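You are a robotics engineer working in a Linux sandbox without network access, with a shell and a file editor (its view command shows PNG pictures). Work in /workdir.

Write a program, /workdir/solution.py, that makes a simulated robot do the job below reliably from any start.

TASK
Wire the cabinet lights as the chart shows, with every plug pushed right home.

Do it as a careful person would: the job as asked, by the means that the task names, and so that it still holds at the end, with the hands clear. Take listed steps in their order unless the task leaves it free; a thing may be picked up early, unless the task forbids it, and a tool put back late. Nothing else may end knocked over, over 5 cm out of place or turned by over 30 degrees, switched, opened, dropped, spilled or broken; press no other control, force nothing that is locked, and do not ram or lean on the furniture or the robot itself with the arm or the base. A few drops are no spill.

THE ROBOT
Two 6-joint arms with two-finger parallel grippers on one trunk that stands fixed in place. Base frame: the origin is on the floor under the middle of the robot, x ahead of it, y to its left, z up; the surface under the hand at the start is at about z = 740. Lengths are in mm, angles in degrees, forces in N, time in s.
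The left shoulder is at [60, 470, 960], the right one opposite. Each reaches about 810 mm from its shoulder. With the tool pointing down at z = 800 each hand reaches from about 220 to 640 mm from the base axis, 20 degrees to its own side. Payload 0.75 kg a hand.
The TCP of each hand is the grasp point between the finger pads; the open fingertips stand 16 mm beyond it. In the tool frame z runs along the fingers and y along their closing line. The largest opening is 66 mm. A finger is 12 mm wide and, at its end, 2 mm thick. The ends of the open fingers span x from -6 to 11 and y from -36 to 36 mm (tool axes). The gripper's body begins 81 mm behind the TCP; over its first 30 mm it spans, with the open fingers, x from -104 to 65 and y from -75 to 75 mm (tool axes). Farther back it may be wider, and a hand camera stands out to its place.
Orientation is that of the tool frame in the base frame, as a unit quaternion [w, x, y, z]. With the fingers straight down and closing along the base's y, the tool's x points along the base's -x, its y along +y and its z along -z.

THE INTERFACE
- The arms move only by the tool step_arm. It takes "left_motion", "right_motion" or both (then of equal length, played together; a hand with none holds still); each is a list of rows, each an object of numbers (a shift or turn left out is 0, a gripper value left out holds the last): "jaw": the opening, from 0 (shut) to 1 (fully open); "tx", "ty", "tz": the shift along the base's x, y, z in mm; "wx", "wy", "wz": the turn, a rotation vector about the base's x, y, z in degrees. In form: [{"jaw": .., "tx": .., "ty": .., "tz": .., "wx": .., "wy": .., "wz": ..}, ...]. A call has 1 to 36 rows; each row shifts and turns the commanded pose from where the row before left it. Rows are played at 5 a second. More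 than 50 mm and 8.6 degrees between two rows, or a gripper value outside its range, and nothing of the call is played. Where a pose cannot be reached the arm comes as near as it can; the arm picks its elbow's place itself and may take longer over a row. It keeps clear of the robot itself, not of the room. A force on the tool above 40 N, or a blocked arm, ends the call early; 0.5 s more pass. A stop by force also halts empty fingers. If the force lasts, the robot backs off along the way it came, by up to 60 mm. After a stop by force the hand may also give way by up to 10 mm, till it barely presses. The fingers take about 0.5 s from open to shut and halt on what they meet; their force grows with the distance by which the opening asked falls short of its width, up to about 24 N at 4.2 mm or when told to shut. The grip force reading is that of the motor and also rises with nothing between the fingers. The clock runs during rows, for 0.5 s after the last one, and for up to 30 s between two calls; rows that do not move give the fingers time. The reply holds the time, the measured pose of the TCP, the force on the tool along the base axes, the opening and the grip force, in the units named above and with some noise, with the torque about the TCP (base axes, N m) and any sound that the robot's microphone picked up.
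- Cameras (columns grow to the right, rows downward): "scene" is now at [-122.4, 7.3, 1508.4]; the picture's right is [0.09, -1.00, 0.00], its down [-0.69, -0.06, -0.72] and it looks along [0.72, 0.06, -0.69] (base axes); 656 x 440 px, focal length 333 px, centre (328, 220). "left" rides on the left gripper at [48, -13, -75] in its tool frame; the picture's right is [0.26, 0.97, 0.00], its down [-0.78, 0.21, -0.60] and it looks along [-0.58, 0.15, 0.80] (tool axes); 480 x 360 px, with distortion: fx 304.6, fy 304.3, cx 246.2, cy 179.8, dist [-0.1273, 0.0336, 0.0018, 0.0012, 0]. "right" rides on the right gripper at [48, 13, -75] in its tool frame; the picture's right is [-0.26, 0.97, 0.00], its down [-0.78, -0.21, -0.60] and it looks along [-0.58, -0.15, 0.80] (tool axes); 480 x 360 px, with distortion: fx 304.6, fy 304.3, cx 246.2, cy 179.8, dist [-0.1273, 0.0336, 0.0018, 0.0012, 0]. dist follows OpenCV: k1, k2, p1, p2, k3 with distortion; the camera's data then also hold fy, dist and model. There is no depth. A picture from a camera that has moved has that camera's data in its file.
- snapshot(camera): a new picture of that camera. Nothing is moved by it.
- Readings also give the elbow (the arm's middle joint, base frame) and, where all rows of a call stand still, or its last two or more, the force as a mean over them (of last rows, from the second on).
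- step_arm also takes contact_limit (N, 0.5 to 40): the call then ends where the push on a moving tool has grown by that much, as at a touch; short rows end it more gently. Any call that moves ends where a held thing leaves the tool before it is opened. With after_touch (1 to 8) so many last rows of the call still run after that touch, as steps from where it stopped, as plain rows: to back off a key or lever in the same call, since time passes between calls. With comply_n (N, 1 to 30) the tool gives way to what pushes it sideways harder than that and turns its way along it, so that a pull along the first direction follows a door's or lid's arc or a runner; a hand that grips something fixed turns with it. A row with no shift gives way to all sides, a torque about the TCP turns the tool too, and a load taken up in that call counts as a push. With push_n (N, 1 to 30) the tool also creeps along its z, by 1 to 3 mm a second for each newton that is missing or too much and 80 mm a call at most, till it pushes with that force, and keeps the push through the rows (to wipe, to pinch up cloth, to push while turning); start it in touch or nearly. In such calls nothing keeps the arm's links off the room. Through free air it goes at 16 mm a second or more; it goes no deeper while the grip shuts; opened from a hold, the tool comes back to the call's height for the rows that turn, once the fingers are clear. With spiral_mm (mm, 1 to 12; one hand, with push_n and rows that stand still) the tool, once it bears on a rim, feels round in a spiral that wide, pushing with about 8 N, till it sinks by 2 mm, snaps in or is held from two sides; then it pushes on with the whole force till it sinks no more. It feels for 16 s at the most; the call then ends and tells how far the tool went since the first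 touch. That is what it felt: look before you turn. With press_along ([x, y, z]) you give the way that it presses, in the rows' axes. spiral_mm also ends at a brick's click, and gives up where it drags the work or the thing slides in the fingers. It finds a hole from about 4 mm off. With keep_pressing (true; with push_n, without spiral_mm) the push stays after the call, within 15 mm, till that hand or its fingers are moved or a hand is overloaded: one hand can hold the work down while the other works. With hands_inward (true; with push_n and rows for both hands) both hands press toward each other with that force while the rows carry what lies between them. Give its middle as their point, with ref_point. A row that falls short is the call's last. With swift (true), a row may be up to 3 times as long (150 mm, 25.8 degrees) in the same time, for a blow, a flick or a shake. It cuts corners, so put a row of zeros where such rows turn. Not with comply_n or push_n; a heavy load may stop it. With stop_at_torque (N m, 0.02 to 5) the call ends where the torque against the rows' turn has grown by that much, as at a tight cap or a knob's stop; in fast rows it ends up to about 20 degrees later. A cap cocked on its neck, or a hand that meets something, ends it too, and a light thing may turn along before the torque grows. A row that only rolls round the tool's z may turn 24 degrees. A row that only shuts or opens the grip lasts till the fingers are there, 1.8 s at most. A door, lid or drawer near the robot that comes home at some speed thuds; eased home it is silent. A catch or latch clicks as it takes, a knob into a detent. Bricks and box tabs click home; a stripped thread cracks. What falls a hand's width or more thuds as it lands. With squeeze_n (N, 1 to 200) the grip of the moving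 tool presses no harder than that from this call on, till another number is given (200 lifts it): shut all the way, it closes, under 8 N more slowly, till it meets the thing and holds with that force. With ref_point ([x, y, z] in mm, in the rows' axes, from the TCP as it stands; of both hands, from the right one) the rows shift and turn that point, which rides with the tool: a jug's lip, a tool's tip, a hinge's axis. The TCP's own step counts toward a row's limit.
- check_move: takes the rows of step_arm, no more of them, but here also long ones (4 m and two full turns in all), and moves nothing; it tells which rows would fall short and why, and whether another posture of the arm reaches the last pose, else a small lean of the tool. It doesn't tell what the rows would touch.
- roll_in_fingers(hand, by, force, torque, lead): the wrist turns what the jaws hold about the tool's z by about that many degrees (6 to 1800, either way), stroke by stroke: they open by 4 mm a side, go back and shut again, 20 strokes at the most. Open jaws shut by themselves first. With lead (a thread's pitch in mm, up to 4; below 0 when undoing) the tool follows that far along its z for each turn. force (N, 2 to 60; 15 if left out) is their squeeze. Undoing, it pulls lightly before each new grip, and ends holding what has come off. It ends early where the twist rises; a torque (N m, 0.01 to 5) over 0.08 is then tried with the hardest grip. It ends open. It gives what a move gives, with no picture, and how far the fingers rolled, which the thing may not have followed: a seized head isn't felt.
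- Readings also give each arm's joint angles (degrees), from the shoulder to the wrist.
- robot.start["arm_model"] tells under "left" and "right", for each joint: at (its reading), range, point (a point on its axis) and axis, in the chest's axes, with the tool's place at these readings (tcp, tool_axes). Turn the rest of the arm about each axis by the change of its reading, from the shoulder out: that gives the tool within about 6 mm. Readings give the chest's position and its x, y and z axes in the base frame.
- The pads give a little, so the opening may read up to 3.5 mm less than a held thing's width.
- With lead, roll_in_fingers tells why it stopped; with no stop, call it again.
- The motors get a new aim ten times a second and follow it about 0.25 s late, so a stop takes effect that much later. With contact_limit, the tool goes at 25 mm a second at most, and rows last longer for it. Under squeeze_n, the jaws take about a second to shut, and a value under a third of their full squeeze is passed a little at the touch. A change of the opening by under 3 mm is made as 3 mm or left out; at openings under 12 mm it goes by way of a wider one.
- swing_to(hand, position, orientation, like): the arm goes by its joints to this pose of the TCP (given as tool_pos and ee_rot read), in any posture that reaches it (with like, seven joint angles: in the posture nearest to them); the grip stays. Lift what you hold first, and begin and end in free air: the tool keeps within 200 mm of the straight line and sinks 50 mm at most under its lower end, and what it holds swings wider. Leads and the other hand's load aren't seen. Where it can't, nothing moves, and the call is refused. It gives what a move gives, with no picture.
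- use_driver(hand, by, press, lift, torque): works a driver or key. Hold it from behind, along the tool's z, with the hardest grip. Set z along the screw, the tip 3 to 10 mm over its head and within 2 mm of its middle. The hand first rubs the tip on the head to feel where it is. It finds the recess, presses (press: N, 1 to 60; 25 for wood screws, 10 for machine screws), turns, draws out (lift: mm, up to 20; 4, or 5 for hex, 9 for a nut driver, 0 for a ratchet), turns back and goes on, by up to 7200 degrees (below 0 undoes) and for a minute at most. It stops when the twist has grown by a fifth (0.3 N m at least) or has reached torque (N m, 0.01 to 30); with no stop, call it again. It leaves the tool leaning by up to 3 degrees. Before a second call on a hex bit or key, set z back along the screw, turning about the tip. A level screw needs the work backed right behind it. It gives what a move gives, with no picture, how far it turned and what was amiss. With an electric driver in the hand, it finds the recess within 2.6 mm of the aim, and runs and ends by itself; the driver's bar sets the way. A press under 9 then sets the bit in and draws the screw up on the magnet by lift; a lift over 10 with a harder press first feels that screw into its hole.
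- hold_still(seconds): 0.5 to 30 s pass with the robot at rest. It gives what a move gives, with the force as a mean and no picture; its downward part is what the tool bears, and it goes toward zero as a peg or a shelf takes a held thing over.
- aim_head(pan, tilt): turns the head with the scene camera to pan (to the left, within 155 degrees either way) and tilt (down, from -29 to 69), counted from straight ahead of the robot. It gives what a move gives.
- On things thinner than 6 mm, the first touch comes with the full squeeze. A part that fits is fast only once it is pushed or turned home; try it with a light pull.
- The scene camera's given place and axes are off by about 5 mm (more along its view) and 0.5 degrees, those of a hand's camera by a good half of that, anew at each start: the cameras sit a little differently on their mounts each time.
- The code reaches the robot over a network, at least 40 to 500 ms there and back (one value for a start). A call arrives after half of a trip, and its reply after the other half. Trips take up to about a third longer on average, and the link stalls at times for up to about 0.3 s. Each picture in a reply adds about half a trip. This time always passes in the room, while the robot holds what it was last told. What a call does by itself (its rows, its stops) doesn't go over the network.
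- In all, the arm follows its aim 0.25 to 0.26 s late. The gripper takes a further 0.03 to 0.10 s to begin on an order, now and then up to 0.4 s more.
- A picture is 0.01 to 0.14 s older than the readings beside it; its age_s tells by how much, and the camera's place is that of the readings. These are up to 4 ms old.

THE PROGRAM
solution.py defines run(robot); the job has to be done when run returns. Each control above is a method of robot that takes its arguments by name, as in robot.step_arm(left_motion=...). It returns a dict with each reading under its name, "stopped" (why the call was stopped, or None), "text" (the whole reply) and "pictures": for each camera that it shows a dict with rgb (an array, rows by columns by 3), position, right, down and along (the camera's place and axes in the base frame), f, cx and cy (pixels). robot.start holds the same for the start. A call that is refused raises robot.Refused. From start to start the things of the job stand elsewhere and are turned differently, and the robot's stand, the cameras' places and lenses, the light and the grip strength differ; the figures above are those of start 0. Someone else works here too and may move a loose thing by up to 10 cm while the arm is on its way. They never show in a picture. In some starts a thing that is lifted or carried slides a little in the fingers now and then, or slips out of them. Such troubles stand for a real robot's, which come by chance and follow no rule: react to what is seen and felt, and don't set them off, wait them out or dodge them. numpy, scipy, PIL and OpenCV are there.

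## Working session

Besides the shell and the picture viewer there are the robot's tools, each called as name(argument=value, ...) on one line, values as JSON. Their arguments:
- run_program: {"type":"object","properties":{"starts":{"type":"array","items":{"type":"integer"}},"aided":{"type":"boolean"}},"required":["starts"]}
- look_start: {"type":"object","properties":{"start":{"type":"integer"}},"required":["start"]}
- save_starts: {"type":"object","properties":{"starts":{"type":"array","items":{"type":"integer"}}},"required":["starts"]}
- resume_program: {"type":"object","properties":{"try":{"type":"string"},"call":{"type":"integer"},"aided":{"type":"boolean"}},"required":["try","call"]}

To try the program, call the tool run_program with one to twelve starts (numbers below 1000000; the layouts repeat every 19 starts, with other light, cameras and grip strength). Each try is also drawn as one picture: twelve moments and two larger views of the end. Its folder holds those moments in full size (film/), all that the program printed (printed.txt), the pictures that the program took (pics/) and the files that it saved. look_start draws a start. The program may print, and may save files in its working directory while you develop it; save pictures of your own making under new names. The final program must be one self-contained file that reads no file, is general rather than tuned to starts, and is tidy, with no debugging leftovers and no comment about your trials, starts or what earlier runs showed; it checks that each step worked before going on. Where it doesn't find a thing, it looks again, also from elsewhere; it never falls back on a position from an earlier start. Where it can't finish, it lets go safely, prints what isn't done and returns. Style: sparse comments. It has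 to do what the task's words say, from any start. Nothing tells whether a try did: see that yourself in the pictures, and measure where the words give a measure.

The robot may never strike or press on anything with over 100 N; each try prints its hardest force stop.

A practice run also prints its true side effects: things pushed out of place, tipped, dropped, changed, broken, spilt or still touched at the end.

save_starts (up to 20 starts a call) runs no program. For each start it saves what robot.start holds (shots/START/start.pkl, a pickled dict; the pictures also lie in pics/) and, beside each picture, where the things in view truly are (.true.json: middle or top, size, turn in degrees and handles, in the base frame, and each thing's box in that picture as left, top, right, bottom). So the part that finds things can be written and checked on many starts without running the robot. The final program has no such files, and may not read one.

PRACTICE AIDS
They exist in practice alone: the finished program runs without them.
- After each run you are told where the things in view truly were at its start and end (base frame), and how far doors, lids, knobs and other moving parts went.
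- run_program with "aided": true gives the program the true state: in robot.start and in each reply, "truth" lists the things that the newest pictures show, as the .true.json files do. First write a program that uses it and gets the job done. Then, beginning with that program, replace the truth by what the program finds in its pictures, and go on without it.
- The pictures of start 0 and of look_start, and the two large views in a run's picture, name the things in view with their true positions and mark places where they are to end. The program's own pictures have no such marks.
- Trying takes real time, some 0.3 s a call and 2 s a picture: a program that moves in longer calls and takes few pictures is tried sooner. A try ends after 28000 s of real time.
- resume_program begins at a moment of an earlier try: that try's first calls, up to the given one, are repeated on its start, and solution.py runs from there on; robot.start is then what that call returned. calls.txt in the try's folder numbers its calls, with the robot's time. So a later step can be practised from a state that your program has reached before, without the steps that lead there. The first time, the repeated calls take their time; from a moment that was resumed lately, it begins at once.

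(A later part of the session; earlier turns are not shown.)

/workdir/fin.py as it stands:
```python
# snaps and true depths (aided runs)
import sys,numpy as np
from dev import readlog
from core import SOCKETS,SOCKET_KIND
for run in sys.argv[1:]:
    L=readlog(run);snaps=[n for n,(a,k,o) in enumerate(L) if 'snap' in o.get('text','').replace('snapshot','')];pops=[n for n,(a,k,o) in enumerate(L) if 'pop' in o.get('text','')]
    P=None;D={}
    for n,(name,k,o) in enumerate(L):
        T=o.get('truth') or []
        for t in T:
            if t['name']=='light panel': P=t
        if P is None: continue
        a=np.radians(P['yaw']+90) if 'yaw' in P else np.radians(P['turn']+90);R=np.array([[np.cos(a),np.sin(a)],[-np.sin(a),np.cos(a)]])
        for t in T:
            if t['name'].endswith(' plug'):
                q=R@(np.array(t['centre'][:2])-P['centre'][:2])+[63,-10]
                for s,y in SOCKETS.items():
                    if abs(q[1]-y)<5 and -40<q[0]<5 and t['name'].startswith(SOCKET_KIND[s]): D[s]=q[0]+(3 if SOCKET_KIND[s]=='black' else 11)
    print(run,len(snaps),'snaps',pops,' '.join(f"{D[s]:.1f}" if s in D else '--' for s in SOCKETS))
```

run_program(starts=[114,115,116,117,118,120,123,127,128,130,131,132], aided=true)

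```text
start 114: the program ran to its end; ended at 1110 s after 639 calls; force stops 0; side effects: none; picture: runs/022_start114/film.png
truly, at the start (base frame, mm): black lead middle [463.0, 350.0, 761.0]; black plug middle [562.0, 390.0, 764.0], turned -90.0 degrees; black plug middle [562.0, 310.0, 764.0], turned -90.0 degrees; black lead middle [463.0, 205.0, 761.0]; black plug middle [562.0, 245.0, 764.0], turned -90.0 degrees; black plug middle [562.0, 165.0, 764.0], turned -90.0 degrees; white lead middle [463.0, 60.0, 761.0]; white lead middle [463.0, -85.0, 761.0]; white plug middle [554.0, -45.0, 764.0], turned -90.0 degrees; white plug middle [554.0, -125.0, 764.0], turned -90.0 degrees; white lead middle [463.0, -230.0, 761.0]; white plug middle [554.0, -190.0, 764.0], turned -90.0 degrees; white plug middle [554.0, -270.0, 764.0], turned -90.0 degrees; light panel middle [403.0, 60.0, 762.0], turned -90.0 degrees; rubber mallet middle [590.0, -523.0, 889.0], turned 90.0 degrees; wiring chart middle [717.0, 114.0, 873.0], turned -91.0 degrees
truly, at the end (base frame, mm): black lead middle [314.0, 272.0, 779.0]; black plug middle [340.0, 319.0, 771.0], turned 90.0 degrees; black plug middle [340.0, 241.0, 771.0], turned -89.0 degrees; black lead middle [247.0, 131.0, 763.0]; black plug middle [340.0, 207.0, 771.0], turned -89.0 degrees; black plug middle [342.0, 45.0, 771.0], turned -90.0 degrees; white lead middle [283.0, 73.0, 791.0]; white plug middle [333.0, 129.0, 771.0], turned -90.0 degrees; white plug middle [334.0, 11.0, 771.0], turned -90.0 degrees; white lead middle [323.0, -105.0, 790.0]; white plug middle [334.0, -23.0, 771.0], turned 91.0 degrees; white plug middle [334.0, -141.0, 771.0], turned -89.0 degrees; white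 lead middle [301.0, -153.0, 768.0]; white plug middle [335.0, -241.0, 772.0], turned -89.0 degrees; rubber mallet middle [590.0, -523.0, 889.0], turned 90.0 degrees; orange t-shirt middle [438.0, 598.0, 784.0], its own corners (two of the hem, then the upper outer ends) [[430.0, 692.0, 743.0], [456.0, 588.0, 742.0], [309.0, 679.0, 752.0], [497.0, 667.0, 741.0]], the middle of its top edge [406.0, 488.0, 745.0], 12% lying open
the fingers do not hold the plug
the plug lies askew in the fingers
All plugs are home.

start 115: the program ran to its end; ended at 1118 s after 586 calls; force stops 1, the hardest at 40 N; side effects: none; picture: runs/022_start115/film.png
truly, at the start (base frame, mm): black lead middle [413.0, 300.0, 761.0]; black plug middle [512.0, 340.0, 764.0], turned -90.0 degrees; black plug middle [512.0, 260.0, 764.0], turned -90.0 degrees; black lead middle [413.0, 155.0, 761.0]; black plug middle [512.0, 195.0, 764.0], turned -90.0 degrees; black plug middle [512.0, 115.0, 764.0], turned -90.0 degrees; white lead middle [413.0, 10.0, 761.0]; white plug middle [504.0, 50.0, 764.0], turned -90.0 degrees; white plug middle [504.0, -30.0, 764.0], turned -90.0 degrees; white lead middle [413.0, -135.0, 761.0]; white plug middle [504.0, -95.0, 764.0], turned -90.0 degrees; white plug middle [504.0, -175.0, 764.0], turned -90.0 degrees; white lead middle [413.0, -280.0, 761.0]; white plug middle [504.0, -240.0, 764.0], turned -90.0 degrees; white plug middle [504.0, -320.0, 764.0], turned -90.0 degrees; light panel middle [353.0, 10.0, 762.0], turned -90.0 degrees
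truly, at the end (base frame, mm): black lead middle [256.0, 221.0, 789.0]; black plug middle [288.0, 271.0, 771.0], turned 90.0 degrees; black plug middle [287.0, 193.0, 771.0], turned -90.0 degrees; black lead middle [198.0, 92.0, 763.0]; black plug middle [288.0, 159.0, 771.0], turned -90.0 degrees; black plug middle [288.0, -3.0, 771.0], turned -90.0 degrees; white lead middle [244.0, 31.0, 793.0]; white plug middle [280.0, 81.0, 771.0], turned -90.0 degrees; white plug middle [221.0, -37.0, 764.0], turned 3.0 degrees; white lead middle [411.0, -152.0, 761.0]; white plug middle [496.0, -95.0, 764.0], turned -78.0 degrees; white plug middle [506.0, -175.0, 764.0], turned -81.0 degrees; white lead middle [413.0, -280.0, 761.0]; white plug middle [504.0, -240.0, 764.0], turned -90.0 degrees; white plug middle [504.0, -320.0, 764.0], turned -90.0 degrees; rubber mallet middle [540.0, -573.0, 889.0], turned 90.0 degrees
the left hand was stopped on its way
the right hand was stopped on its way
the right hand was stopped on its way
the plug is not where it was
the plug is not where it was
the plug is not where it was
the fingers do not hold the plug
the plug is not where it was
Not plugged home: splitter A, splitter B, lamp B, splitter C, lamp C

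start 116: the program ran to its end; ended at 965 s after 663 calls; force stops 0; side effects: none; picture: runs/022_start116/film.png
truly, at the start (base frame, mm): black lead middle [413.0, 350.0, 761.0]; black plug middle [512.0, 390.0, 764.0], turned -90.0 degrees; black plug middle [512.0, 310.0, 764.0], turned -90.0 degrees; black lead middle [413.0, 205.0, 761.0]; black plug middle [512.0, 245.0, 764.0], turned -90.0 degrees; black plug middle [512.0, 165.0, 764.0], turned -90.0 degrees; white lead middle [413.0, 60.0, 761.0]; white lead middle [413.0, -85.0, 761.0]; white plug middle [504.0, -45.0, 764.0], turned -90.0 degrees; white plug middle [504.0, -125.0, 764.0], turned -90.0 degrees; white lead middle [413.0, -230.0, 761.0]; white plug middle [504.0, -190.0, 764.0], turned -90.0 degrees; white plug middle [504.0, -270.0, 764.0], turned -90.0 degrees; light panel middle [353.0, 60.0, 762.0], turned -90.0 degrees; wiring chart middle [660.0, 60.0, 873.0], turned -90.0 degrees; rubber mallet middle [540.0, -523.0, 889.0], turned 90.0 degrees
truly, at the end (base frame, mm): black lead middle [216.0, 239.0, 773.0]; black plug middle [288.0, 321.0, 771.0], turned 89.0 degrees; black plug middle [288.0, 243.0, 771.0], turned -90.0 degrees; black lead middle [206.0, 145.0, 767.0]; black plug middle [288.0, 209.0, 771.0], turned -90.0 degrees; black plug middle [289.0, 47.0, 771.0], turned -90.0 degrees; white lead middle [230.0, 75.0, 792.0]; white plug middle [280.0, 131.0, 771.0], turned -90.0 degrees; white plug middle [280.0, 13.0, 771.0], turned -90.0 degrees; white lead middle [257.0, -69.0, 799.0]; white plug middle [280.0, -21.0, 771.0], turned -90.0 degrees; white plug middle [280.0, -139.0, 771.0], turned 90.0 degrees; white lead middle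 [259.0, -138.0, 774.0]; white plug middle [280.0, -55.0, 771.0], turned -90.0 degrees; white plug middle [280.0, -239.0, 771.0], turned 90.0 degrees; rubber mallet middle [540.0, -523.0, 889.0], turned 90.0 degrees
truly, parts that move: second rail dowel slides from 0 (shut) to 14 (open) mm: 0 at the start, 0 to 0 on the way, 0 at the end
the left hand was stopped on its way
All plugs are home.

start 117: the program ran to its end; ended at 1543 s after 693 calls; force stops 1, the hardest at 40 N; side effects: none; picture: runs/022_start117/film.png
truly, at the start (base frame, mm): black lead middle [413.0, 250.0, 761.0]; black plug middle [512.0, 290.0, 764.0], turned -90.0 degrees; black plug middle [512.0, 210.0, 764.0], turned -90.0 degrees; black lead middle [413.0, 105.0, 761.0]; black plug middle [512.0, 145.0, 764.0], turned -90.0 degrees; black plug middle [512.0, 65.0, 764.0], turned -90.0 degrees; white lead middle [413.0, -40.0, 761.0]; white plug middle [504.0, 0.0, 764.0], turned -90.0 degrees; white plug middle [504.0, -80.0, 764.0], turned -90.0 degrees; white lead middle [413.0, -185.0, 761.0]; white plug middle [504.0, -145.0, 764.0], turned -90.0 degrees; white plug middle [504.0, -225.0, 764.0], turned -90.0 degrees; white lead middle [413.0, -330.0, 761.0]; white plug middle [504.0, -290.0, 764.0], turned -90.0 degrees; white plug middle [504.0, -370.0, 764.0], turned -90.0 degrees; light panel middle [353.0, -40.0, 762.0], turned -90.0 degrees
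truly, at the end (base frame, mm): black lead middle [255.0, 171.0, 788.0]; black plug middle [288.0, 221.0, 771.0], turned 90.0 degrees; black plug middle [288.0, 143.0, 771.0], turned -90.0 degrees; black lead middle [270.0, 20.0, 779.0]; black plug middle [287.0, 109.0, 771.0], turned 90.0 degrees; black plug middle [288.0, -53.0, 771.0], turned -90.0 degrees; white lead middle [308.0, -119.0, 776.0]; white plug middle [280.0, -87.0, 771.0], turned 90.0 degrees; white lead middle [413.0, -185.0, 761.0]; white plug middle [504.0, -145.0, 764.0], turned -90.0 degrees; white plug middle [504.0, -225.0, 764.0], turned -90.0 degrees; white lead middle [413.0, -330.0, 761.0]; white plug middle [504.0, -290.0, 764.0], turned -90.0 degrees; white plug middle [504.0, -370.0, 764.0], turned -90.0 degrees; orange t-shirt middle [388.0, 498.0, 784.0], its own corners (two of the hem, then the upper outer ends) [[380.0, 592.0, 743.0], [406.0, 488.0, 742.0], [259.0, 579.0, 752.0], [447.0, 567.0, 741.0]], the middle of its top edge [356.0, 388.0, 745.0], 12% lying open; rubber mallet middle [540.0, -623.0, 889.0], turned 90.0 degrees
the plug is not where it was
the plug lies askew in the fingers
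the right hand was stopped on its way
the fingers do not hold the plug
the plug is not where it was
the plug is not where it was
the plug is not where it was
the plug is not where it was
the plug is not where it was
the plug is not where it was
the plug is not where it was
Not plugged home: lamp A, splitter B, lamp B, splitter C, lamp C

start 118: the program ran to its end; ended at 913 s after 701 calls; force stops 1, the hardest at 40 N; side effects: none; picture: runs/022_start118/film.png
truly, at the start (base frame, mm): black lead middle [463.0, 400.0, 761.0]; black plug middle [562.0, 440.0, 764.0], turned -90.0 degrees; black plug middle [562.0, 360.0, 764.0], turned -90.0 degrees; black lead middle [463.0, 255.0, 761.0]; black plug middle [562.0, 295.0, 764.0], turned -90.0 degrees; black plug middle [562.0, 215.0, 764.0], turned -90.0 degrees; white lead middle [463.0, 110.0, 761.0]; white plug middle [554.0, 150.0, 764.0], turned -90.0 degrees; white plug middle [554.0, 70.0, 764.0], turned -90.0 degrees; white lead middle [463.0, -35.0, 761.0]; white plug middle [554.0, 5.0, 764.0], turned -90.0 degrees; white plug middle [554.0, -75.0, 764.0], turned -90.0 degrees; white lead middle [463.0, -180.0, 761.0]; white plug middle [554.0, -140.0, 764.0], turned -90.0 degrees; white plug middle [554.0, -220.0, 764.0], turned -90.0 degrees; light panel middle [403.0, 110.0, 762.0], turned -90.0 degrees
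truly, at the end (base frame, mm): black lead middle [306.0, 322.0, 788.0]; black plug middle [339.0, 372.0, 771.0], turned 90.0 degrees; black plug middle [339.0, 294.0, 771.0], turned -90.0 degrees; black lead middle [309.0, 168.0, 777.0]; black plug middle [339.0, 260.0, 771.0], turned 90.0 degrees; black plug middle [339.0, 98.0, 771.0], turned -90.0 degrees; white lead middle [291.0, 137.0, 777.0]; white plug middle [331.0, 182.0, 772.0], turned -90.0 degrees; white plug middle [331.0, 64.0, 771.0], turned -91.0 degrees; white lead middle [315.0, -54.0, 791.0]; white plug middle [331.0, 30.0, 771.0], turned 90.0 degrees; white plug middle [330.0, -88.0, 771.0], turned -90.0 degrees; white lead middle [293.0, -106.0, 768.0]; white plug middle [330.0, -4.0, 771.0], turned -90.0 degrees; white plug middle [330.0, -189.0, 771.0], turned -89.0 degrees; rubber mallet middle [590.0, -473.0, 889.0], turned 90.0 degrees
All plugs are home.

start 120: the program ran to its end; ended at 1191 s after 822 calls; force stops 4, the hardest at 40 N; side effects: none; picture: runs/022_start120/film.png
truly, at the start (base frame, mm): black lead middle [502.0, 263.0, 761.0]; black plug middle [600.0, 304.0, 764.0], turned -90.0 degrees; black plug middle [601.0, 224.0, 764.0], turned -90.0 degrees; black lead middle [502.0, 118.0, 761.0]; black plug middle [601.0, 159.0, 764.0], turned -90.0 degrees; black plug middle [602.0, 79.0, 764.0], turned -90.0 degrees; white lead middle [503.0, -27.0, 761.0]; white plug middle [594.0, 14.0, 764.0], turned -90.0 degrees; white plug middle [595.0, -66.0, 764.0], turned -90.0 degrees; white lead middle [504.0, -172.0, 761.0]; white plug middle [595.0, -131.0, 764.0], turned -90.0 degrees; white plug middle [596.0, -211.0, 764.0],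 turned -90.0 degrees; white lead middle [505.0, -317.0, 761.0]; white plug middle [596.0, -276.0, 764.0], turned -90.0 degrees; white plug middle [596.0, -356.0, 764.0], turned -90.0 degrees; light panel middle [443.0, -27.0, 762.0], turned -90.0 degrees
truly, at the end (base frame, mm): black lead middle [348.0, 183.0, 789.0]; black plug middle [383.0, 234.0, 771.0], turned 90.0 degrees; black plug middle [384.0, 156.0, 771.0], turned -90.0 degrees; black lead middle [298.0, 61.0, 763.0]; black plug middle [384.0, 122.0, 771.0], turned -90.0 degrees; black plug middle [385.0, -40.0, 771.0], turned -90.0 degrees; white lead middle [360.0, -26.0, 787.0]; white plug middle [376.0, 44.0, 771.0], turned 90.0 degrees; white plug middle [375.0, -74.0, 771.0], turned -90.0 degrees; white lead middle [373.0, -156.0, 782.0]; white plug middle [377.0, -108.0, 771.0], turned -90.0 degrees; white plug middle [377.0, -226.0, 771.0], turned 91.0 degrees; white lead middle [293.0, -237.0, 763.0]; white plug middle [377.0, -142.0, 771.0], turned -89.0 degrees; white plug middle [376.0, -325.0, 771.0], turned -91.0 degrees; orange t-shirt middle [487.0, 498.0, 784.0], its own corners (two of the hem, then the upper outer ends) [[479.0, 592.0, 743.0], [506.0, 488.0, 742.0], [359.0, 579.0, 752.0], [547.0, 567.0, 741.0]], the middle of its top edge [456.0, 388.0, 745.0], 12% lying open
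the plug is out of reach
All plugs are home.

start 123: the program ran to its end; ended at 1108 s after 694 calls; force stops 0; side effects: none; picture: runs/022_start123/film.png
truly, at the start (base frame, mm): black lead middle [513.0, 300.0, 761.0]; black plug middle [612.0, 340.0, 764.0], turned -90.0 degrees; black plug middle [612.0, 260.0, 764.0], turned -90.0 degrees; black lead middle [513.0, 155.0, 761.0]; black plug middle [612.0, 195.0, 764.0], turned -90.0 degrees; black plug middle [612.0, 115.0, 764.0], turned -90.0 degrees; white lead middle [513.0, 10.0, 761.0]; white plug middle [604.0, 50.0, 764.0], turned -90.0 degrees; white plug middle [604.0, -30.0, 764.0], turned -90.0 degrees; white lead middle [513.0, -135.0, 761.0]; white plug middle [604.0, -95.0, 764.0], turned -90.0 degrees; white plug middle [604.0, -175.0, 764.0], turned -90.0 degrees; white lead middle [513.0, -280.0, 761.0]; white plug middle [604.0, -240.0, 764.0], turned -90.0 degrees; white plug middle [604.0, -320.0, 764.0], turned -90.0 degrees; light panel middle [453.0, 10.0, 762.0], turned -90.0 degrees
truly, at the end (base frame, mm): black lead middle [356.0, 221.0, 788.0]; black plug middle [390.0, 271.0, 771.0], turned 90.0 degrees; black plug middle [389.0, 193.0, 771.0], turned -90.0 degrees; black lead middle [303.0, 99.0, 764.0]; black plug middle [389.0, 159.0, 771.0], turned -90.0 degrees; black plug middle [389.0, -3.0, 771.0], turned -90.0 degrees; white lead middle [371.0, 2.0, 779.0]; white plug middle [381.0, 81.0, 771.0], turned 90.0 degrees; white plug middle [381.0, -37.0, 771.0], turned -90.0 degrees; white lead middle [319.0, -132.0, 772.0]; white plug middle [381.0, -71.0, 771.0], turned -86.0 degrees; white plug middle [381.0, -189.0, 771.0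], turned -90.0 degrees; white lead middle [297.0, -203.0, 766.0]; white plug middle [381.0, -105.0, 771.0], turned -90.0 degrees; white plug middle [380.0, -289.0, 771.0], turned -90.0 degrees; orange t-shirt middle [488.0, 548.0, 784.0], its own corners (two of the hem, then the upper outer ends) [[480.0, 642.0, 743.0], [506.0, 538.0, 742.0], [359.0, 629.0, 752.0], [547.0, 617.0, 741.0]], the middle of its top edge [456.0, 438.0, 745.0], 12% lying open
All plugs are home.

start 127: the program ran to its end; ended at 1063 s after 751 calls; force stops 1, the hardest at 40 N; side effects: none; picture: runs/022_start127/film.png
truly, at the start (base frame, mm): black lead middle [513.0, 350.0, 761.0]; black plug middle [612.0, 390.0, 764.0], turned -90.0 degrees; black plug middle [612.0, 310.0, 764.0], turned -90.0 degrees; black lead middle [513.0, 205.0, 761.0]; black plug middle [612.0, 245.0, 764.0], turned -90.0 degrees; black plug middle [612.0, 165.0, 764.0], turned -90.0 degrees; white lead middle [513.0, 60.0, 761.0]; white plug middle [604.0, 100.0, 764.0], turned -90.0 degrees; white plug middle [604.0, 20.0, 764.0], turned -90.0 degrees; white lead middle [513.0, -85.0, 761.0]; white plug middle [604.0, -45.0, 764.0], turned -90.0 degrees; white plug middle [604.0, -125.0, 764.0], turned -90.0 degrees; white lead middle [513.0, -230.0, 761.0]; white plug middle [604.0, -190.0, 764.0], turned -90.0 degrees; white plug middle [604.0, -270.0, 764.0], turned -90.0 degrees; light panel middle [453.0, 60.0, 762.0], turned -90.0 degrees
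truly, at the end (base frame, mm): black lead middle [355.0, 272.0, 789.0]; black plug middle [389.0, 321.0, 771.0], turned 90.0 degrees; black plug middle [389.0, 243.0, 771.0], turned -90.0 degrees; black lead middle [301.0, 149.0, 763.0]; black plug middle [388.0, 209.0, 771.0], turned -90.0 degrees; white lead middle [306.0, 53.0, 764.0]; white plug middle [381.0, 131.0, 771.0], turned -91.0 degrees; white plug middle [381.0, 13.0, 771.0], turned -90.0 degrees; white lead middle [320.0, -67.0, 776.0]; white plug middle [380.0, -139.0, 771.0], turned -98.0 degrees; white lead middle [301.0, -159.0, 767.0]; white plug middle [381.0, -55.0, 771.0], turned -90.0 degrees; white plug middle [381.0, -239.0, 771.0], turned -90.0 degrees; orange t-shirt middle [488.0, 598.0, 784.0], its own corners (two of the hem, then the upper outer ends) [[480.0, 692.0, 743.0], [506.0, 588.0, 742.0], [359.0, 679.0, 752.0], [547.0, 667.0, 741.0]], the middle of its top edge [456.0, 488.0, 745.0], 12% lying open; rubber mallet middle [640.0, -523.0, 889.0], turned 90.0 degrees
All plugs are home.

start 128: the program ran to its end; ended at 980 s after 719 calls; force stops 0; side effects: none; picture: runs/022_start128/film.png
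truly, at the start (base frame, mm): black lead middle [510.0, 421.0, 761.0]; black plug middle [609.0, 460.0, 764.0], turned -90.0 degrees; black plug middle [609.0, 380.0, 764.0], turned -90.0 degrees; black lead middle [509.0, 276.0, 761.0]; black plug middle [608.0, 315.0, 764.0], turned -90.0 degrees; black plug middle [608.0, 235.0, 764.0], turned -90.0 degrees; white lead middle [508.0, 131.0, 761.0]; white plug middle [600.0, 170.0, 764.0], turned -90.0 degrees; white lead middle [508.0, -14.0, 761.0]; white lead middle [507.0, -159.0, 761.0]; white plug middle [598.0, -120.0, 764.0], turned -90.0 degrees; white plug middle [598.0, -200.0, 764.0], turned -90.0 degrees; light panel middle [448.0, 131.0, 762.0], turned -90.0 degrees; rubber mallet middle [640.0, -473.0, 889.0], turned 90.0 degrees; third rail dowel middle [806.0, -580.0, 911.0], slid to 0.0 (shut 0.0, open 14.0)
truly, at the end (base frame, mm): black lead middle [357.0, 347.0, 780.0]; black plug middle [385.0, 396.0, 771.0], turned 89.0 degrees; black plug middle [384.0, 318.0, 771.0], turned -90.0 degrees; black lead middle [289.0, 207.0, 763.0]; black plug middle [385.0, 284.0, 771.0], turned -90.0 degrees; black plug middle [383.0, 122.0, 771.0], turned -91.0 degrees; white lead middle [320.0, 148.0, 792.0]; white plug middle [376.0, 206.0, 771.0], turned -90.0 degrees; white plug middle [375.0, 88.0, 771.0], turned -91.0 degrees; white lead middle [302.0, -20.0, 771.0]; white plug middle [375.0, 54.0, 771.0], turned -85.0 degrees; white plug middle [374.0, -64.0, 771.0], turned -91.0 degrees; white lead middle [292.0, -81.0, 765.0]; white plug middle [374.0, 20.0, 771.0], turned -90.0 degrees; white plug middle [372.0, -164.0, 771.0], turned -91.0 degrees; orange t-shirt middle [487.0, 648.0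, 784.0], its own corners (two of the hem, then the upper outer ends) [[479.0, 742.0, 743.0], [506.0, 638.0, 742.0], [358.0, 729.0, 752.0], [547.0, 717.0, 741.0]], the middle of its top edge [455.0, 538.0, 745.0], 12% lying open
truly, parts that move: third rail dowel slides from 0 (shut) to 14 (open) mm: 0 at the start, 0 to 0 on the way, 0 at the end
the fingers do not hold the plug
All plugs are home.

start 130: the program ran to its end; ended at 1075 s after 742 calls; force stops 0; side effects: none; picture: runs/022_start130/film.png
truly, at the start (base frame, mm): black lead middle [513.0, 350.0, 761.0]; black plug middle [612.0, 390.0, 764.0], turned -90.0 degrees; black plug middle [612.0, 310.0, 764.0], turned -90.0 degrees; black lead middle [513.0, 205.0, 761.0]; black plug middle [612.0, 245.0, 764.0], turned -90.0 degrees; black plug middle [612.0, 165.0, 764.0], turned -90.0 degrees; white lead middle [513.0, 60.0, 761.0]; white plug middle [604.0, 100.0, 764.0], turned -90.0 degrees; white plug middle [604.0, 20.0, 764.0], turned -90.0 degrees; white lead middle [513.0, -85.0, 761.0]; white plug middle [604.0, -125.0, 764.0], turned -90.0 degrees; white lead middle [513.0, -230.0, 761.0]; white plug middle [604.0, -190.0, 764.0], turned -90.0 degrees; white plug middle [604.0, -270.0, 764.0], turned -90.0 degrees; light panel middle [453.0, 60.0, 762.0], turned -90.0 degrees; rubber mallet middle [640.0, -523.0, 889.0], turned 90.0 degrees
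truly, at the end (base frame, mm): black lead middle [357.0, 272.0, 787.0]; black plug middle [390.0, 321.0, 771.0], turned 90.0 degrees; black plug middle [389.0, 243.0, 771.0], turned -90.0 degrees; black lead middle [360.0, 118.0, 777.0]; black plug middle [390.0, 209.0, 771.0], turned 90.0 degrees; black plug middle [389.0, 47.0, 771.0], turned -90.0 degrees; white lead middle [378.0, 53.0, 781.0]; white plug middle [381.0, 131.0, 771.0], turned 90.0 degrees; white plug middle [380.0, 13.0, 771.0], turned -90.0 degrees; white lead middle [312.0, -82.0, 771.0]; white plug middle [381.0, -21.0, 771.0], turned -85.0 degrees; white plug middle [381.0, -139.0, 771.0], turned -90.0 degrees; white lead middle [300.0, -159.0, 772.0]; white plug middle [381.0, -55.0, 771.0], turned -90.0 degrees; white plug middle [381.0, -239.0, 771.0], turned -90.0 degrees; orange t-shirt middle [488.0, 598.0, 784.0], its own corners (two of the hem, then the upper outer ends) [[480.0, 692.0, 743.0], [506.0, 588.0, 742.0], [359.0, 679.0, 752.0], [547.0, 667.0, 741.0]], the middle of its top edge [456.0, 488.0, 745.0], 12% lying open
the plug is not where it was
All plugs are home.

start 131: the program ran to its end; ended at 989 s after 643 calls; force stops 0; side effects: none; picture: runs/022_start131/film.png
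truly, at the start (base frame, mm): black lead middle [513.0, 450.0, 761.0]; black plug middle [612.0, 490.0, 764.0], turned -90.0 degrees; black plug middle [612.0, 410.0, 764.0], turned -90.0 degrees; black lead middle [513.0, 305.0, 761.0]; black plug middle [612.0, 345.0, 764.0], turned -90.0 degrees; black plug middle [612.0, 265.0, 764.0], turned -90.0 degrees; white lead middle [513.0, 160.0, 761.0]; white plug middle [604.0, 200.0, 764.0], turned -90.0 degrees; white lead middle [513.0, 15.0, 761.0]; white lead middle [513.0, -130.0, 761.0]; light panel middle [453.0, 160.0, 762.0], turned -90.0 degrees; rubber mallet middle [640.0, -423.0, 889.0], turned 90.0 degrees; third rail dowel middle [805.0, -530.0, 911.0], slid to 0.0 (shut 0.0, open 14.0)
truly, at the end (base frame, mm): black lead middle [354.0, 372.0, 790.0]; black plug middle [389.0, 422.0, 771.0], turned 90.0 degrees; black plug middle [388.0, 344.0, 771.0], turned -90.0 degrees; black lead middle [294.0, 233.0, 763.0]; black plug middle [389.0, 310.0, 771.0], turned -90.0 degrees; black plug middle [388.0, 148.0, 771.0], turned -90.0 degrees; white lead middle [329.0, 174.0, 795.0]; white plug middle [381.0, 232.0, 771.0], turned -90.0 degrees; white plug middle [380.0, 114.0, 771.0], turned -90.0 degrees; white lead middle [361.0, -8.0, 771.0]; white plug middle [380.0, 80.0, 771.0], turned 89.0 degrees; white plug middle [380.0, -38.0, 771.0], turned -91.0 degrees; white lead middle [300.0, -59.0, 764.0]; white plug middle [380.0, 46.0, 771.0], turned -90.0 degrees; white plug middle [379.0, -138.0, 771.0], turned -90.0 degrees; light panel middle [455.0, 162.0, 762.0], turned -90.0 degrees
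truly, parts that move: third rail dowel slides from 0 (shut) to 14 (open) mm: 0 at the start, 0 to 0 on the way, 0 at the end
All plugs are home.

start 132: the program ran to its end; ended at 1105 s after 802 calls; force stops 2, the hardest at 40 N; side effects: none; picture: runs/022_start132/film.png
truly, at the start (base frame, mm): black lead middle [513.0, 450.0, 761.0]; black plug middle [612.0, 490.0, 764.0], turned -90.0 degrees; black plug middle [612.0, 410.0, 764.0], turned -90.0 degrees; black lead middle [513.0, 305.0, 761.0]; black plug middle [612.0, 345.0, 764.0], turned -90.0 degrees; black plug middle [612.0, 265.0, 764.0], turned -90.0 degrees; white lead middle [513.0, 160.0, 761.0]; white plug middle [604.0, 200.0, 764.0], turned -90.0 degrees; white plug middle [604.0, 120.0, 764.0], turned -90.0 degrees; white lead middle [513.0, 15.0, 761.0]; white plug middle [604.0, 55.0, 764.0], turned -90.0 degrees; white plug middle [604.0, -25.0, 764.0], turned -90.0 degrees; white lead middle [513.0, -130.0, 761.0]; white plug middle [604.0, -90.0, 764.0], turned -90.0 degrees; white plug middle [604.0, -170.0, 764.0], turned -90.0 degrees; light panel middle [453.0, 160.0, 762.0], turned -90.0 degrees
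truly, at the end (base frame, mm): black lead middle [357.0, 372.0, 790.0]; black plug middle [391.0, 422.0, 771.0], turned 90.0 degrees; black plug middle [391.0, 344.0, 771.0], turned -90.0 degrees; black lead middle [297.0, 232.0, 763.0]; black plug middle [391.0, 310.0, 771.0], turned -90.0 degrees; black plug middle [392.0, 148.0, 771.0], turned -90.0 degrees; white lead middle [380.0, 157.0, 781.0]; white plug middle [383.0, 232.0, 771.0], turned 90.0 degrees; white plug middle [384.0, 114.0, 771.0], turned -90.0 degrees; white lead middle [349.0, 43.0, 776.0]; white plug middle [382.0, 80.0, 771.0], turned -91.0 degrees; white plug middle [384.0, -38.0, 771.0], turned -130.0 degrees; white lead middle [375.0, -37.0, 779.0]; white plug middle [384.0, 46.0, 771.0], turned -90.0 degrees; white plug middle [384.0, -138.0, 771.0], turned 90.0 degrees; rubber mallet middle [640.0, -423.0, 889.0], turned 90.0 degrees
All plugs are home.
```

```bash
cd /workdir && ls runs | tail -14 && python ev.py 022_start115 022_start117
```

```text
020_start98
021_start98
022_start114
022_start115
022_start116
022_start117
022_start118
022_start120
022_start123
022_start127
022_start128
022_start130
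022_start131
022_start132

== 022_start115
 11:1(210,239 h0)>wIN lp5 HOME
 78:2(141,303 h40)>dOUT lp2 HOME
 142:1(211,94 h-0)>sIN lp4 HOME
 198:2(113,107 h13)>wOUT lp4 HOME
 259:1(208,30 h2)>lA lp7 HOME
 321:2(187,-54 h-35)>sA rp10r5 down ; 342:2(168,-56 h-35 d4)>sA rp3 F 391:nothome ; 403:2(-65,-54 h-70)>sA !409:settle:left hand was stoppe !409:grasp:left hand was stoppe ; 418:2(-70,-56 h-72)>sA !424:settle:right hand was stopp !424:grasp:right hand was stopp ; 441:2(-70,-56 h-72)>sA !447:settle:right hand was stopp !447:grasp:right hand was stopp ; 471:2(45,-124 h-74 d26)>sA !473:grasp:plug is not where it ; 488:2(9,78 h98 d15)>sA !495:grasp:plug is not where it ; 518:2(44,320 h82 d13)>sA !520:grasp:plug is not where it ; 543:2(43,238 h-84 d18)>sA !553:grasp:fingers do not hold  ; 577:2(42,238 h-88 d9)>sA !579:grasp:plug is not where it 585:INSP
== 022_start117
 11:1(210,239 h-0)>wIN lp4 HOME
 80:2(-62,174 h-169 d-20)>dOUT !85:grasp:plug is not where it ; 95:2(134,300 h43)>dOUT lp4 HOME
 149:1(211,95 h-0)>sIN lp4 205:nothome HOME
 249:2(131,136 h69 d-8)>wOUT lp4 HOME
 312:1(210,30 h1)>lA lp25 Lp21 Lp21 !345:line_up:plug lies askew in t down
 354:1(164,-50 h180)>sA rp4 420:nothome HOME
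 470:2(82,-88 h-95 d13)>lA F !483:settle:right hand was stopp !483:grasp:right hand was stopp ; 501:2(6,39 h-81 d26)>lA !515:grasp:fingers do not hold  ; 524:2(73,88 h-3 d55)>lA !526:grasp:plug is not where it ; 536:2(5,42 h-91)>lA !538:grasp:plug is not where it ; 554:2(73,88 h-5 d55)>lA !556:grasp:plug is not where it ; 574:2(6,44 h-71 d36)>lA !584:grasp:plug is not where it ; 610:2(56,-181 h91)>lA !612:grasp:plug is not where it ; 650:2(7,-290 h97 d-4)>lA !655:grasp:plug is not where it ; 679:2(64,-288 h87 d17)>lA !685:grasp:plug is not where it 692:INSP
```

```bash
cd /workdir && python fin.py $(ls runs | grep ^022_)
```

```text
022_start114 10 snaps [] -2.0 -2.0 -2.0 0.0 -1.0 0.0 0.0 0.0 -1.0 1.0
022_start115 5 snaps [] 0.0 -1.0 0.0 0.0 0.0 -5.0 -- -- -- --
022_start116 10 snaps [] -1.0 -1.0 -1.0 0.0 -1.0 -1.0 -1.0 -1.0 -1.0 -1.0
022_start117 5 snaps [] 0.0 0.0 -1.0 0.0 -27.0 0.0 -- -- -- --
022_start118 11 snaps [657] 0.0 0.0 0.0 0.0 0.0 0.0 0.0 -1.0 -1.0 -1.0
022_start120 10 snaps [] -2.0 -1.0 -1.0 0.0 -1.0 -2.0 0.0 0.0 0.0 -1.0
022_start123 10 snaps [] 1.0 0.0 0.0 0.0 0.0 0.0 0.0 0.0 0.0 -1.0
022_start127 10 snaps [] 0.0 0.0 -1.0 0.0 0.0 0.0 0.0 -1.0 0.0 0.0
022_start128 10 snaps [] 1.0 0.0 1.0 -1.0 0.0 -1.0 -1.0 -2.0 -2.0 -4.0
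022_start130 10 snaps [] 0.0 -1.0 0.0 -1.0 -1.0 -2.0 -1.0 -1.0 -1.0 -1.0
022_start131 10 snaps [] 0.0 -1.0 0.0 -1.0 0.0 -1.0 -1.0 -1.0 -1.0 -2.0
022_start132 10 snaps [] -1.0 -1.0 -1.0 0.0 -1.0 0.0 -2.0 0.0 0.0 0.0
```

```bash
cd /workdir && python ev.py 022_start114 022_start116 022_start118 022_start120 022_start123 022_start127 022_start128 022_start130 022_start131 022_start132 | cut -c1-330
```

```text
== 022_start114
 11:1(212,240 h-0)>wIN lp4 HOME
 71:2(-58,174 h-163 d-26)>dOUT !80:grasp:fingers do not hold  ; 84:2(141,304 h41)>dOUT lp8 HOME
 147:1(211,95 h0)>sIN lp4 HOME
 198:2(113,103 h10)>wOUT lp4 HOME
 251:1(210,29 h0)>lA lp7 HOME
 311:2(161,-62 h-16 d5)>sA lp18 Lp4 HOME
 381:1(210,-195 h0)>lB rp5 HOME
 443:2(174,-116 h40)>sB rp7 HOME
 501:1(211,-260 h0)>sC rp5 HOME
 550:2(134,-260 h-23)>lC rp4 !561:line_up:plug lies askew in t down ; 567:2(135,-254 h-4 d20)>lC rp3 HOME 638:INSP
== 022_start116
 11:1(211,240 h-1)>wIN lp5 !26:settle:left hand was stoppe !26:line_up:left hand was stoppe down
 34:1(148,288 h43)>dOUT lp4 HOME
 100:2(145,235 h2 d7)>wIN lp4 HOME
 170:1(212,95 h-0)>sIN lp4 HOME
 220:2(117,102 h10)>wOUT lp4 HOME
 288:1(210,30 h2)>lA lp4 HOME
 345:2(164,-66 h-13)>sA lp4 HOME
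 422:1(202,-116 h12)>sB rp5 HOME
 479:2(183,-200 h-38)>lB rp5 HOME
 526:1(210,-260 h1)>sC rp5 HOME
 594:2(135,-282 h-53)>lC rp4 HOME 662:INSP
== 022_start118
 11:1(210,239 h-0)>wIN lp4 HOME
 81:2(140,296 h38)>dOUT lp4 HOME
 146:1(212,95 h-0)>sIN lp4 HOME
 201:2(130,116 h46)>wOUT lp4 HOME
 261:1(210,29 h1)>lA lp4 HOME
 325:2(147,-58 h-24 d5)>sA lp7 HOME
 390:1(209,-196 h0)>lB rp15 HOME
 448:2(167,-117 h40)>sB rp17 HOME
 503:1(211,-260 h1)>sC rp4 HOME
 557:2(143,-271 h-28)>lC rp4 HOME F 659:nothome OVER HOME 700:INSP
== 022_start120
 11:1(211,239 h-0)>wIN lp4 HOME
 75:2(143,295 h37)>dOUT lp5 HOME
 140:1(212,94 h-0)>sIN lp26 Lp6 HOME-6.0
 197:2(107,104 h9)>wOUT lp4 HOME
 257:1(210,-50 h0)>sA rp27 Lp19 HOME
 327:2(167,31 h24 d53)>lA !332:grasp:plug is out of reach ; 340:2(167,30 h27 d19)>lA rp47 Lp6 F F F 432:nothome ; 446:2(-64,76 h69)>lA lp4 F 504:nothome
 511:1(210,-115 h0)>sB rp13 HOME
 565:2(174,-198 h-39)>lB rp4 HOME
 618:1(210,-260 h0)>sC rp7 HOME
 674:2(113,-255 h-14)>lC rp4 HOME 746:INSP
 753:2(-62,49 h72 d4)>lA lp6 HOME 821:INSP
== 022_start123
 11:1(210,240 h0)>wIN lp4 HOME
 71:2(144,299 h38)>dOUT lp4 HOME
 132:1(211,95 h-0)>sIN lp19 Lp4 HOME
 198:2(118,105 h9)>wOUT lp4 HOME
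 259:1(210,-50 h0)>sA rp43r6 Lp18 HOME
 331:2(155,24 h36)>lA lp10r-12 396:nothome HOME
 437:1(209,-196 h2)>lB rp9 HOME
 493:2(166,-100 h16 d10)>sB rp24 Lp5 HOME
 559:1(211,-260 h-1)>sC rp4 HOME
 632:2(122,-245 h-2)>lC rp4 HOME 693:INSP
== 022_start127
 11:1(210,239 h-0)>wIN lp5 HOME
 77:2(136,304 h42)>dOUT lp4 HOME
 140:1(211,95 h-0)>sIN lp8 HOME
 202:2(119,114 h13)>wOUT lp4 HOME
 265:1(210,29 h1)>lA lp20 Lp11 HOME
 344:2(172,-26 h-32)>sA lp19 Lp6 HOME
 424:1(210,-116 h0)>sB rp38 Lp5 HOME
 487:2(158,-202 h-39)>lB rp4 HOME
 548:1(210,-261 h0)>sC rp6 F 598:nothome ; 610:1(-49,-110 h14 d26)>sC rp7 HOME
 680:2(114,-255 h-7)>lC rp4 HOME 750:INSP
== 022_start128
 11:1(211,240 h-1)>wIN lp5 HOME
 78:2(-60,175 h-166 d-28)>dOUT !87:grasp:fingers do not hold  ; 91:2(136,303 h44)>dOUT lp4 HOME
 151:1(211,94 h-0)>sIN lp5 HOME
 212:2(104,103 h13 d4)>wOUT lp5 HOME
 257:1(210,29 h2)>lA lp4 315:nothome HOME
 353:2(168,-69 h-22)>sA lp10 HOME
 409:1(209,-196 h-0)>lB rp33 Lp1 HOME
 494:2(153,-109 h35)>sB lp4r-12 HOME
 540:1(209,-261 h1)>sC rp17 Lp4 HOME
 626:2(144,-273 h-28)>lC rp4 678:nothome HOME 718:INSP
== 022_start130
 11:1(208,240 h-2 d8)>wIN lp4 HOME
 84:2(-64,173 h-179)>dOUT !87:grasp:plug is not where it ; 91:2(133,297 h42)>dOUT lp4 HOME
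 156:1(212,95 h-0)>sIN lp9 HOME
 213:2(127,127 h53)>wOUT lp9 HOME
 278:1(210,-50 h0)>sA lp41r-6 Lp4 HOME
 391:2(166,23 h40)>lA lp6r-6 HOME
 456:1(209,-196 h-1)>lB rp23 Lp11 HOME
 534:2(155,-101 h8 d9)>sB rp34 down ; 557:2(156,-104 h8 d12)>sB rp37 Lp4 HOME
 628:1(210,-261 h1)>sC rp8 HOME
 686:2(144,-282 h-24)>lC rp4 HOME 741:INSP
== 022_start131
 11:1(211,239 h0)>wIN lp4 HOME
 75:2(144,301 h41)>dOUT lp4 HOME
 152:1(211,95 h-0)>sIN lp4 HOME
 207:2(113,102 h9)>wOUT lp4 HOME
 289:1(211,30 h1)>lA lp5 HOME
 348:2(171,-72 h-16 d4)>sA lp8 HOME
 409:1(209,-195 h-1)>lB rp38r12 Lp3 HOME
 474:2(135,-151 h48)>sB lp4r-18 HOME
 531:1(208,-261 h1)>sC rp31 Lp5 HOME12.0
 587:2(102,-255 h-6)>lC rp5 HOME 643:INSP
== 022_start132
 11:1(210,239 h0)>wIN lp5 HOME
 72:2(137,299 h43)>dOUT lp4 HOME
 130:1(211,95 h-0)>sIN lp3 HOME
 187:2(100,103 h13)>wOUT lp4 247:nothome HOME
 294:1(211,-50 h-0)>sA lp19 Lp5 HOME
 351:2(171,27 h37)>lA lp5 HOME
 434:1(208,-116 h1)>sB lp35 Lp7 494:nothome HOME
 529:2(135,-204 h-19)>lB rp19r6 Lp4 F 589:nothome F 627:nothome OVER HOME
 676:1(209,-260 h0)>sC rp36 Lp6 HOME12.0
 743:2(134,-294 h-69)>lC rp2 HOME 802:INSP
```

```bash
cd /workdir && cat tr.sh; ./tr.sh 022_start115 318 450 7 210
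```

```text
#!/bin/bash
# tr.sh run from to [level]
awk -v a=$2 -v b=$3 '{n=substr($1,2)+0} n>=a && n<=b' /workdir/runs/$1/trace.txt | grep -v "^\[[0-9 ]*\] \{${4:-7}\}" | cut -c1-${5:-210}
[321 431] plugs 0.0 [186.9 -54.3   6.5] h-35 d0 0.71 41 [];
[321 431] FIND ('white', ['splitter A'], 'lamp A') [186.9 -54.3   6.5] h-35 d0 splitter A
[326 443]   measure [185.8 -50.9  10.6] h-33 d-8 | err [ 1.5  3.  -0.2] true d10
[331 447]   measure [187.8 -51.5   8.8] h-31 d3 | err [ 3.5  2.4 -2.3] true d10
[336 453] grasp right r5 12.0 p10 share 0.84 [-1.4 -0.   4.3] [186.5 -53.   13.3] h-31 d11 | err [ 3.2  3.  -0.1] true d10
[338 458]    press right 3 [459.8, -30.6, 775.2] [5.1, 6.61, 4.26]
[340 461] set_down done
[342 464] plugs 0.0 [168.1 -56.4  10. ] h-35 d4 0.98 37 []; [ 201.2 -115.8    6.5] h12 d-0 0.97 64 [];
[342 464] FIND ('white', ['splitter A'], 'lamp A') [168.1 -56.4  10. ] h-35 d4 splitter A
[344 468]   measure [170.9 -55.3  11. ] h-34 d3 | err [0.6 1.6 1.9] true d5
[349 473]   measure [171.7 -55.3  10.7] h-35 d8 | err [1.3 1.6 1.4] true d5
[354 478] grasp right r-0 15.8 p3 share 0.54 [-0.9  0.2  9.9] [172.2 -55.3  10.6] h-34 d9 | err [2.8 1.6 2.3] true d3
[356 486]     look True 0.70 held [ 0.3  0.1 10.2] tip [-15.1 -59.   46.7] h-1 d-6 | err [-1.  -0.6  1.3] true d-5
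[356 486] carry_over done
[359 488]     look True 0.75 held [ 0.4  0.1 10.3] tip [-13.7 -56.4  12.9] h0 d0 | err [-0.7  0.6  2. ] true d1
[359 488] line_up done
[363 495]    press left 5 [385.6, 164.4, 770.0] [-6.92, 6.1, 8.48]
[364 497]    press left 20 [388.1, 160.6, 769.9] [0.43, 3.44, 20.4]
[364 497] hold_panel done
[365 498]    drag [-4.6 -9.7  2. ]
[366 498]     look True 0.68 held [ 0.2  0.2 10.5] tip [ -9.1 -56.5  13.3] h-0 d0 | err [-1.1  0.5  1.4] true d0
[368 499]     look True 0.78 held [ 0.1  0.1 10.6] tip [ -3.7 -57.4  11. ] h-0 d0 | err [-0.7 -0.4  1.2] true d0
[370 501]     look True 0.78 held [-0.   0.1 10.7] tip [ -0.9 -58.3  11.3] h-0 d-0 | err [-0.9  0.7  1.2] true d0
[372 502]     look True 0.81 held [-0.1  0.1 10.8] tip [ -1.1 -58.5  11.6] h-0 d-0 | err [-1.1  0.6  0.6] true d0
[374 503]     look True 0.78 held [-0.2  0.1 10.9] tip [ -0.4 -57.4  12.3] h-0 d1 | err [-0.4  0.7  0.5] true d1
[375 505]    press right 7 [267.3, -38.4, 782.7] [-11.04, -12.6, -2.73]
[376 505]     look True 0.65 held [-0.1  0.  11. ] tip [  0.5 -56.8  14.9] h-0 d1 | err [-0.5  0.3  1.3] true d2
[377 510]    press right 10 [273.6, -39.3, 782.7] [-13.22, -11.78, -1.56] the right tool went since the first touch: [6.2, -0.9, 0.5] stopped in row 10 (right hand): it sank and bears again, or is held from two
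[378 510]     look True 0.78 held [-0.7  0.  11.7] tip [  6.9 -57.6  11.5] h0 d8 | err [ 0.1  0.4 -0.2] true d4
[378 510] enter done
[379 512]      shove [ -1.4 -11.6   0.4] [-19.9 -57.6  26.8] p-4.0
[380 513]      shove [5.  1.7 1.8] [-19.8 -57.5  26.8] p-4.0
[381 514]      shove [ 6.2 -3.1 -2.2] [-19.8 -57.5  26.8] p-4.2
[382 516]      shove [ 8.4 -3.  -3.2] [-19.7 -57.4  26.8] p-4.2
[383 517]      shove [10.5 -2.3 -3.1] [-19.6 -57.2  26.7] p-4.0
[384 518]      shove [14.8  2.1 -1.3] [-19.5 -57.1  26.7] p-4.0
[385 519]      shove [16.  -3.4 -0.5] [-18.9 -57.1  26.6] p-3.9
[386 520]      shove [18.7 -1.1 -1.3] [-18.6 -57.   26.6] p-3.9
[387 522]      shove [22.1  0.8 -1. ] [-18.2 -56.8  26.8] p-3.9
[388 523]      shove [25.4  3.3 -0.9] [-17.9 -56.8  26.7] p-3.8
[389 524]    !! right stopped in row 3 (right hand): the force on the tool passed its limit at 40 N (the readings are from after the stop); the commanded pose is now the measured one
[389 524]      shove [28.8  6.2  1.6] [-18.  -57.2  26.6] p-3.9
[390 526]      shove [ -6.8 -10.1   1.4] [-57.6 -47.3  27.1] p-7.1
[391 526]     look True 0.58 held [-0.9  0.  11.4] tip [-31.1 -46.4  10.7] h1 d11 | err [0.3 0.1 0.4] true d5
[391 526] NOT HOME splitter A roll 0.0
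[399 537] depth splitter A None
[401 538] depth splitter A None
[401 538] secure done
[403 541] plugs 0.0 [-64.6 -53.5   6.5] h-70 d-0 1.00 48 []; [ 198.9 -115.4    6.5] h12 d-0 0.90 26 []; [ 208.3 -193.4    6.5] h8 d-0 0.89 10 [];
[403 541] FIND ('white', ['splitter A'], 'lamp A') [-64.6 -53.5   6.5] h-70 d-0 splitter A
[408 555]   measure [-64.6 -53.3   7.2] h-71 d0 | err [ 0.1 -0.2 -0.8] true d2
[409 556]    !! left left hand out of reach, approached as far as the arm can: row 2 (row 2: the arm would meet the robot's body; short by 21.0 mm and 2.0 degrees)
[409 556] settle TROUBLE the left hand was stopped on its way
[409 556] grasp TROUBLE the left hand was stopped on its way
[409 556] connect TROUBLE the left hand was stopped on its way
[411 559] let_go done
[414 567] plugs 0.0 [ 198.8 -115.4    6.5] h12 d-0 0.96 26 []; [-70.1 -56.    6.5] h-72 d-0 0.88 24 [];
[414 567] plugs 24.6 [  42.  -120.8   37.4] h-79 d29 0.75 21 []; [   6.9 -313.8   31.1] h-92 d-0 0.51 6 [];
[414 567] plugs -18.0
[416 576] plugs 0.0 [-69.7 -55.9   6.5] h-72 d-0 0.98 32 [];
[416 576] plugs 24.6 [  44.1 -123.8   28. ] h-77 d26 0.76 20 [];
[416 576] plugs -18.0
[418 585] plugs 0.0 [ 201.  -115.9    6.5] h12 d0 0.88 59 [];
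[418 585] FIND ('white', ['splitter A'], 'lamp A') [-69.7 -55.9   6.5] h-72 d-0 splitter A
[420 590]   measure [-70.3 -55.5   6.5] h-73 d0 | err [0.3 0.6 0.5] true d0
[423 593]   measure [-70.3 -55.9   6.5] h-73 d0 | err [0.3 0.2 0.5] true d0
[424 594]    !! right right hand out of reach, approached as far as the arm can: row 1 (row 1: the arm would meet the robot's body; short by 20.0 mm and 1.0 degrees)
[424 594] settle TROUBLE the right hand was stopped on its way
[424 594] grasp TROUBLE the right hand was stopped on its way
[424 594] connect TROUBLE the right hand was stopped on its way
[426 596] let_go done
[428 600] plugs 0.0 [-70.4 -55.9   6.5] h-72 d-0 0.98 43 []; [ 198.6 -115.3    6.5] h12 d-0 0.96 26 [];
[428 600] plugs 24.6
[428 600] plugs -18.0
[430 609] plugs 0.0 [-69.8 -55.8   6.5] h-72 d-0 0.93 33 [];
[430 609] plugs 24.6 [  45.3 -124.6   26.2] h-74 d25 0.77 20 [];
[430 609] plugs -18.0
[432 618] plugs 0.0 [ 201.3 -116.     6.5] h12 d-0 0.95 60 [];
[432 618] plugs 24.6
[432 618] plugs -18.0
[434 626] plugs 0.0 [ 207.7 -335.8    6.5] h-2 d0 0.99 12 []; [ 200.2 -115.     6.5] h12 d0 0.97 26 []; [ 208.4 -257.2    6.5] h-2 d0 0.91 31 [];
[434 626] plugs 24.6
[434 626] plugs -18.0
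[437 638] plugs 0.0 [-12.9  60.5   6.5] h1 d-0 1.00 7 []; [-69.9 -56.2   6.5] h-73 d-0 0.78 7 [];
[437 638] plugs 24.6
[437 638] plugs -18.0
[439 644] plugs 0.0 [-11.3  60.7   6.5] h0 d0 0.95 8 []; [-69.9 -55.7   6.5] h-73 d-0 0.94 6 [];
[439 644] plugs 24.6
[439 644] plugs -18.0
[441 653] plugs 0.0
[441 653] FIND ('white', ['splitter A'], 'lamp A') [-70.4 -55.9   6.5] h-72 d-0 splitter A
[446 666]   measure [-70.1 -55.3   6.5] h-73 d0 | err [0.4 0.8 0.5] true d0
[447 667]    !! right right hand out of reach, approached as far as the arm can: row 2 (row 2: the arm would meet the robot's body; short by 4.0 mm and 0.0 degrees)
[447 667] settle TROUBLE the right hand was stopped on its way
[447 667] grasp TROUBLE the right hand was stopped on its way
[447 667] connect TROUBLE the right hand was stopped on its way
[449 670] let_go done
```

```bash
cd /workdir && cat pv.py | head -30; python pv.py 022_start115:354,374,378,391
```

```text
import sys
from dev import readlog
import numpy as np, cv2
ims=[]
for spec in sys.argv[1:]:
    run,calls=spec.split(':');L=readlog(run)
    for n in map(int,calls.split(',')):
        while L[n][0]!='snapshot': n-=1
        o=L[n][2];p=list(o['pictures'].values())[0]
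        im=cv2.resize(p['rgb'],(480,360));cv2.putText(im,f'{run[9:]}:{n}',(5,20),0,0.7,(255,0,0),2);ims.append(im)
while len(ims)%3: ims.append(ims[0]*0)
cv2.imwrite('v/a.png',np.vstack([np.hstack(ims[i:i+3]) for i in range(0,len(ims),3)])[...,::-1])
```

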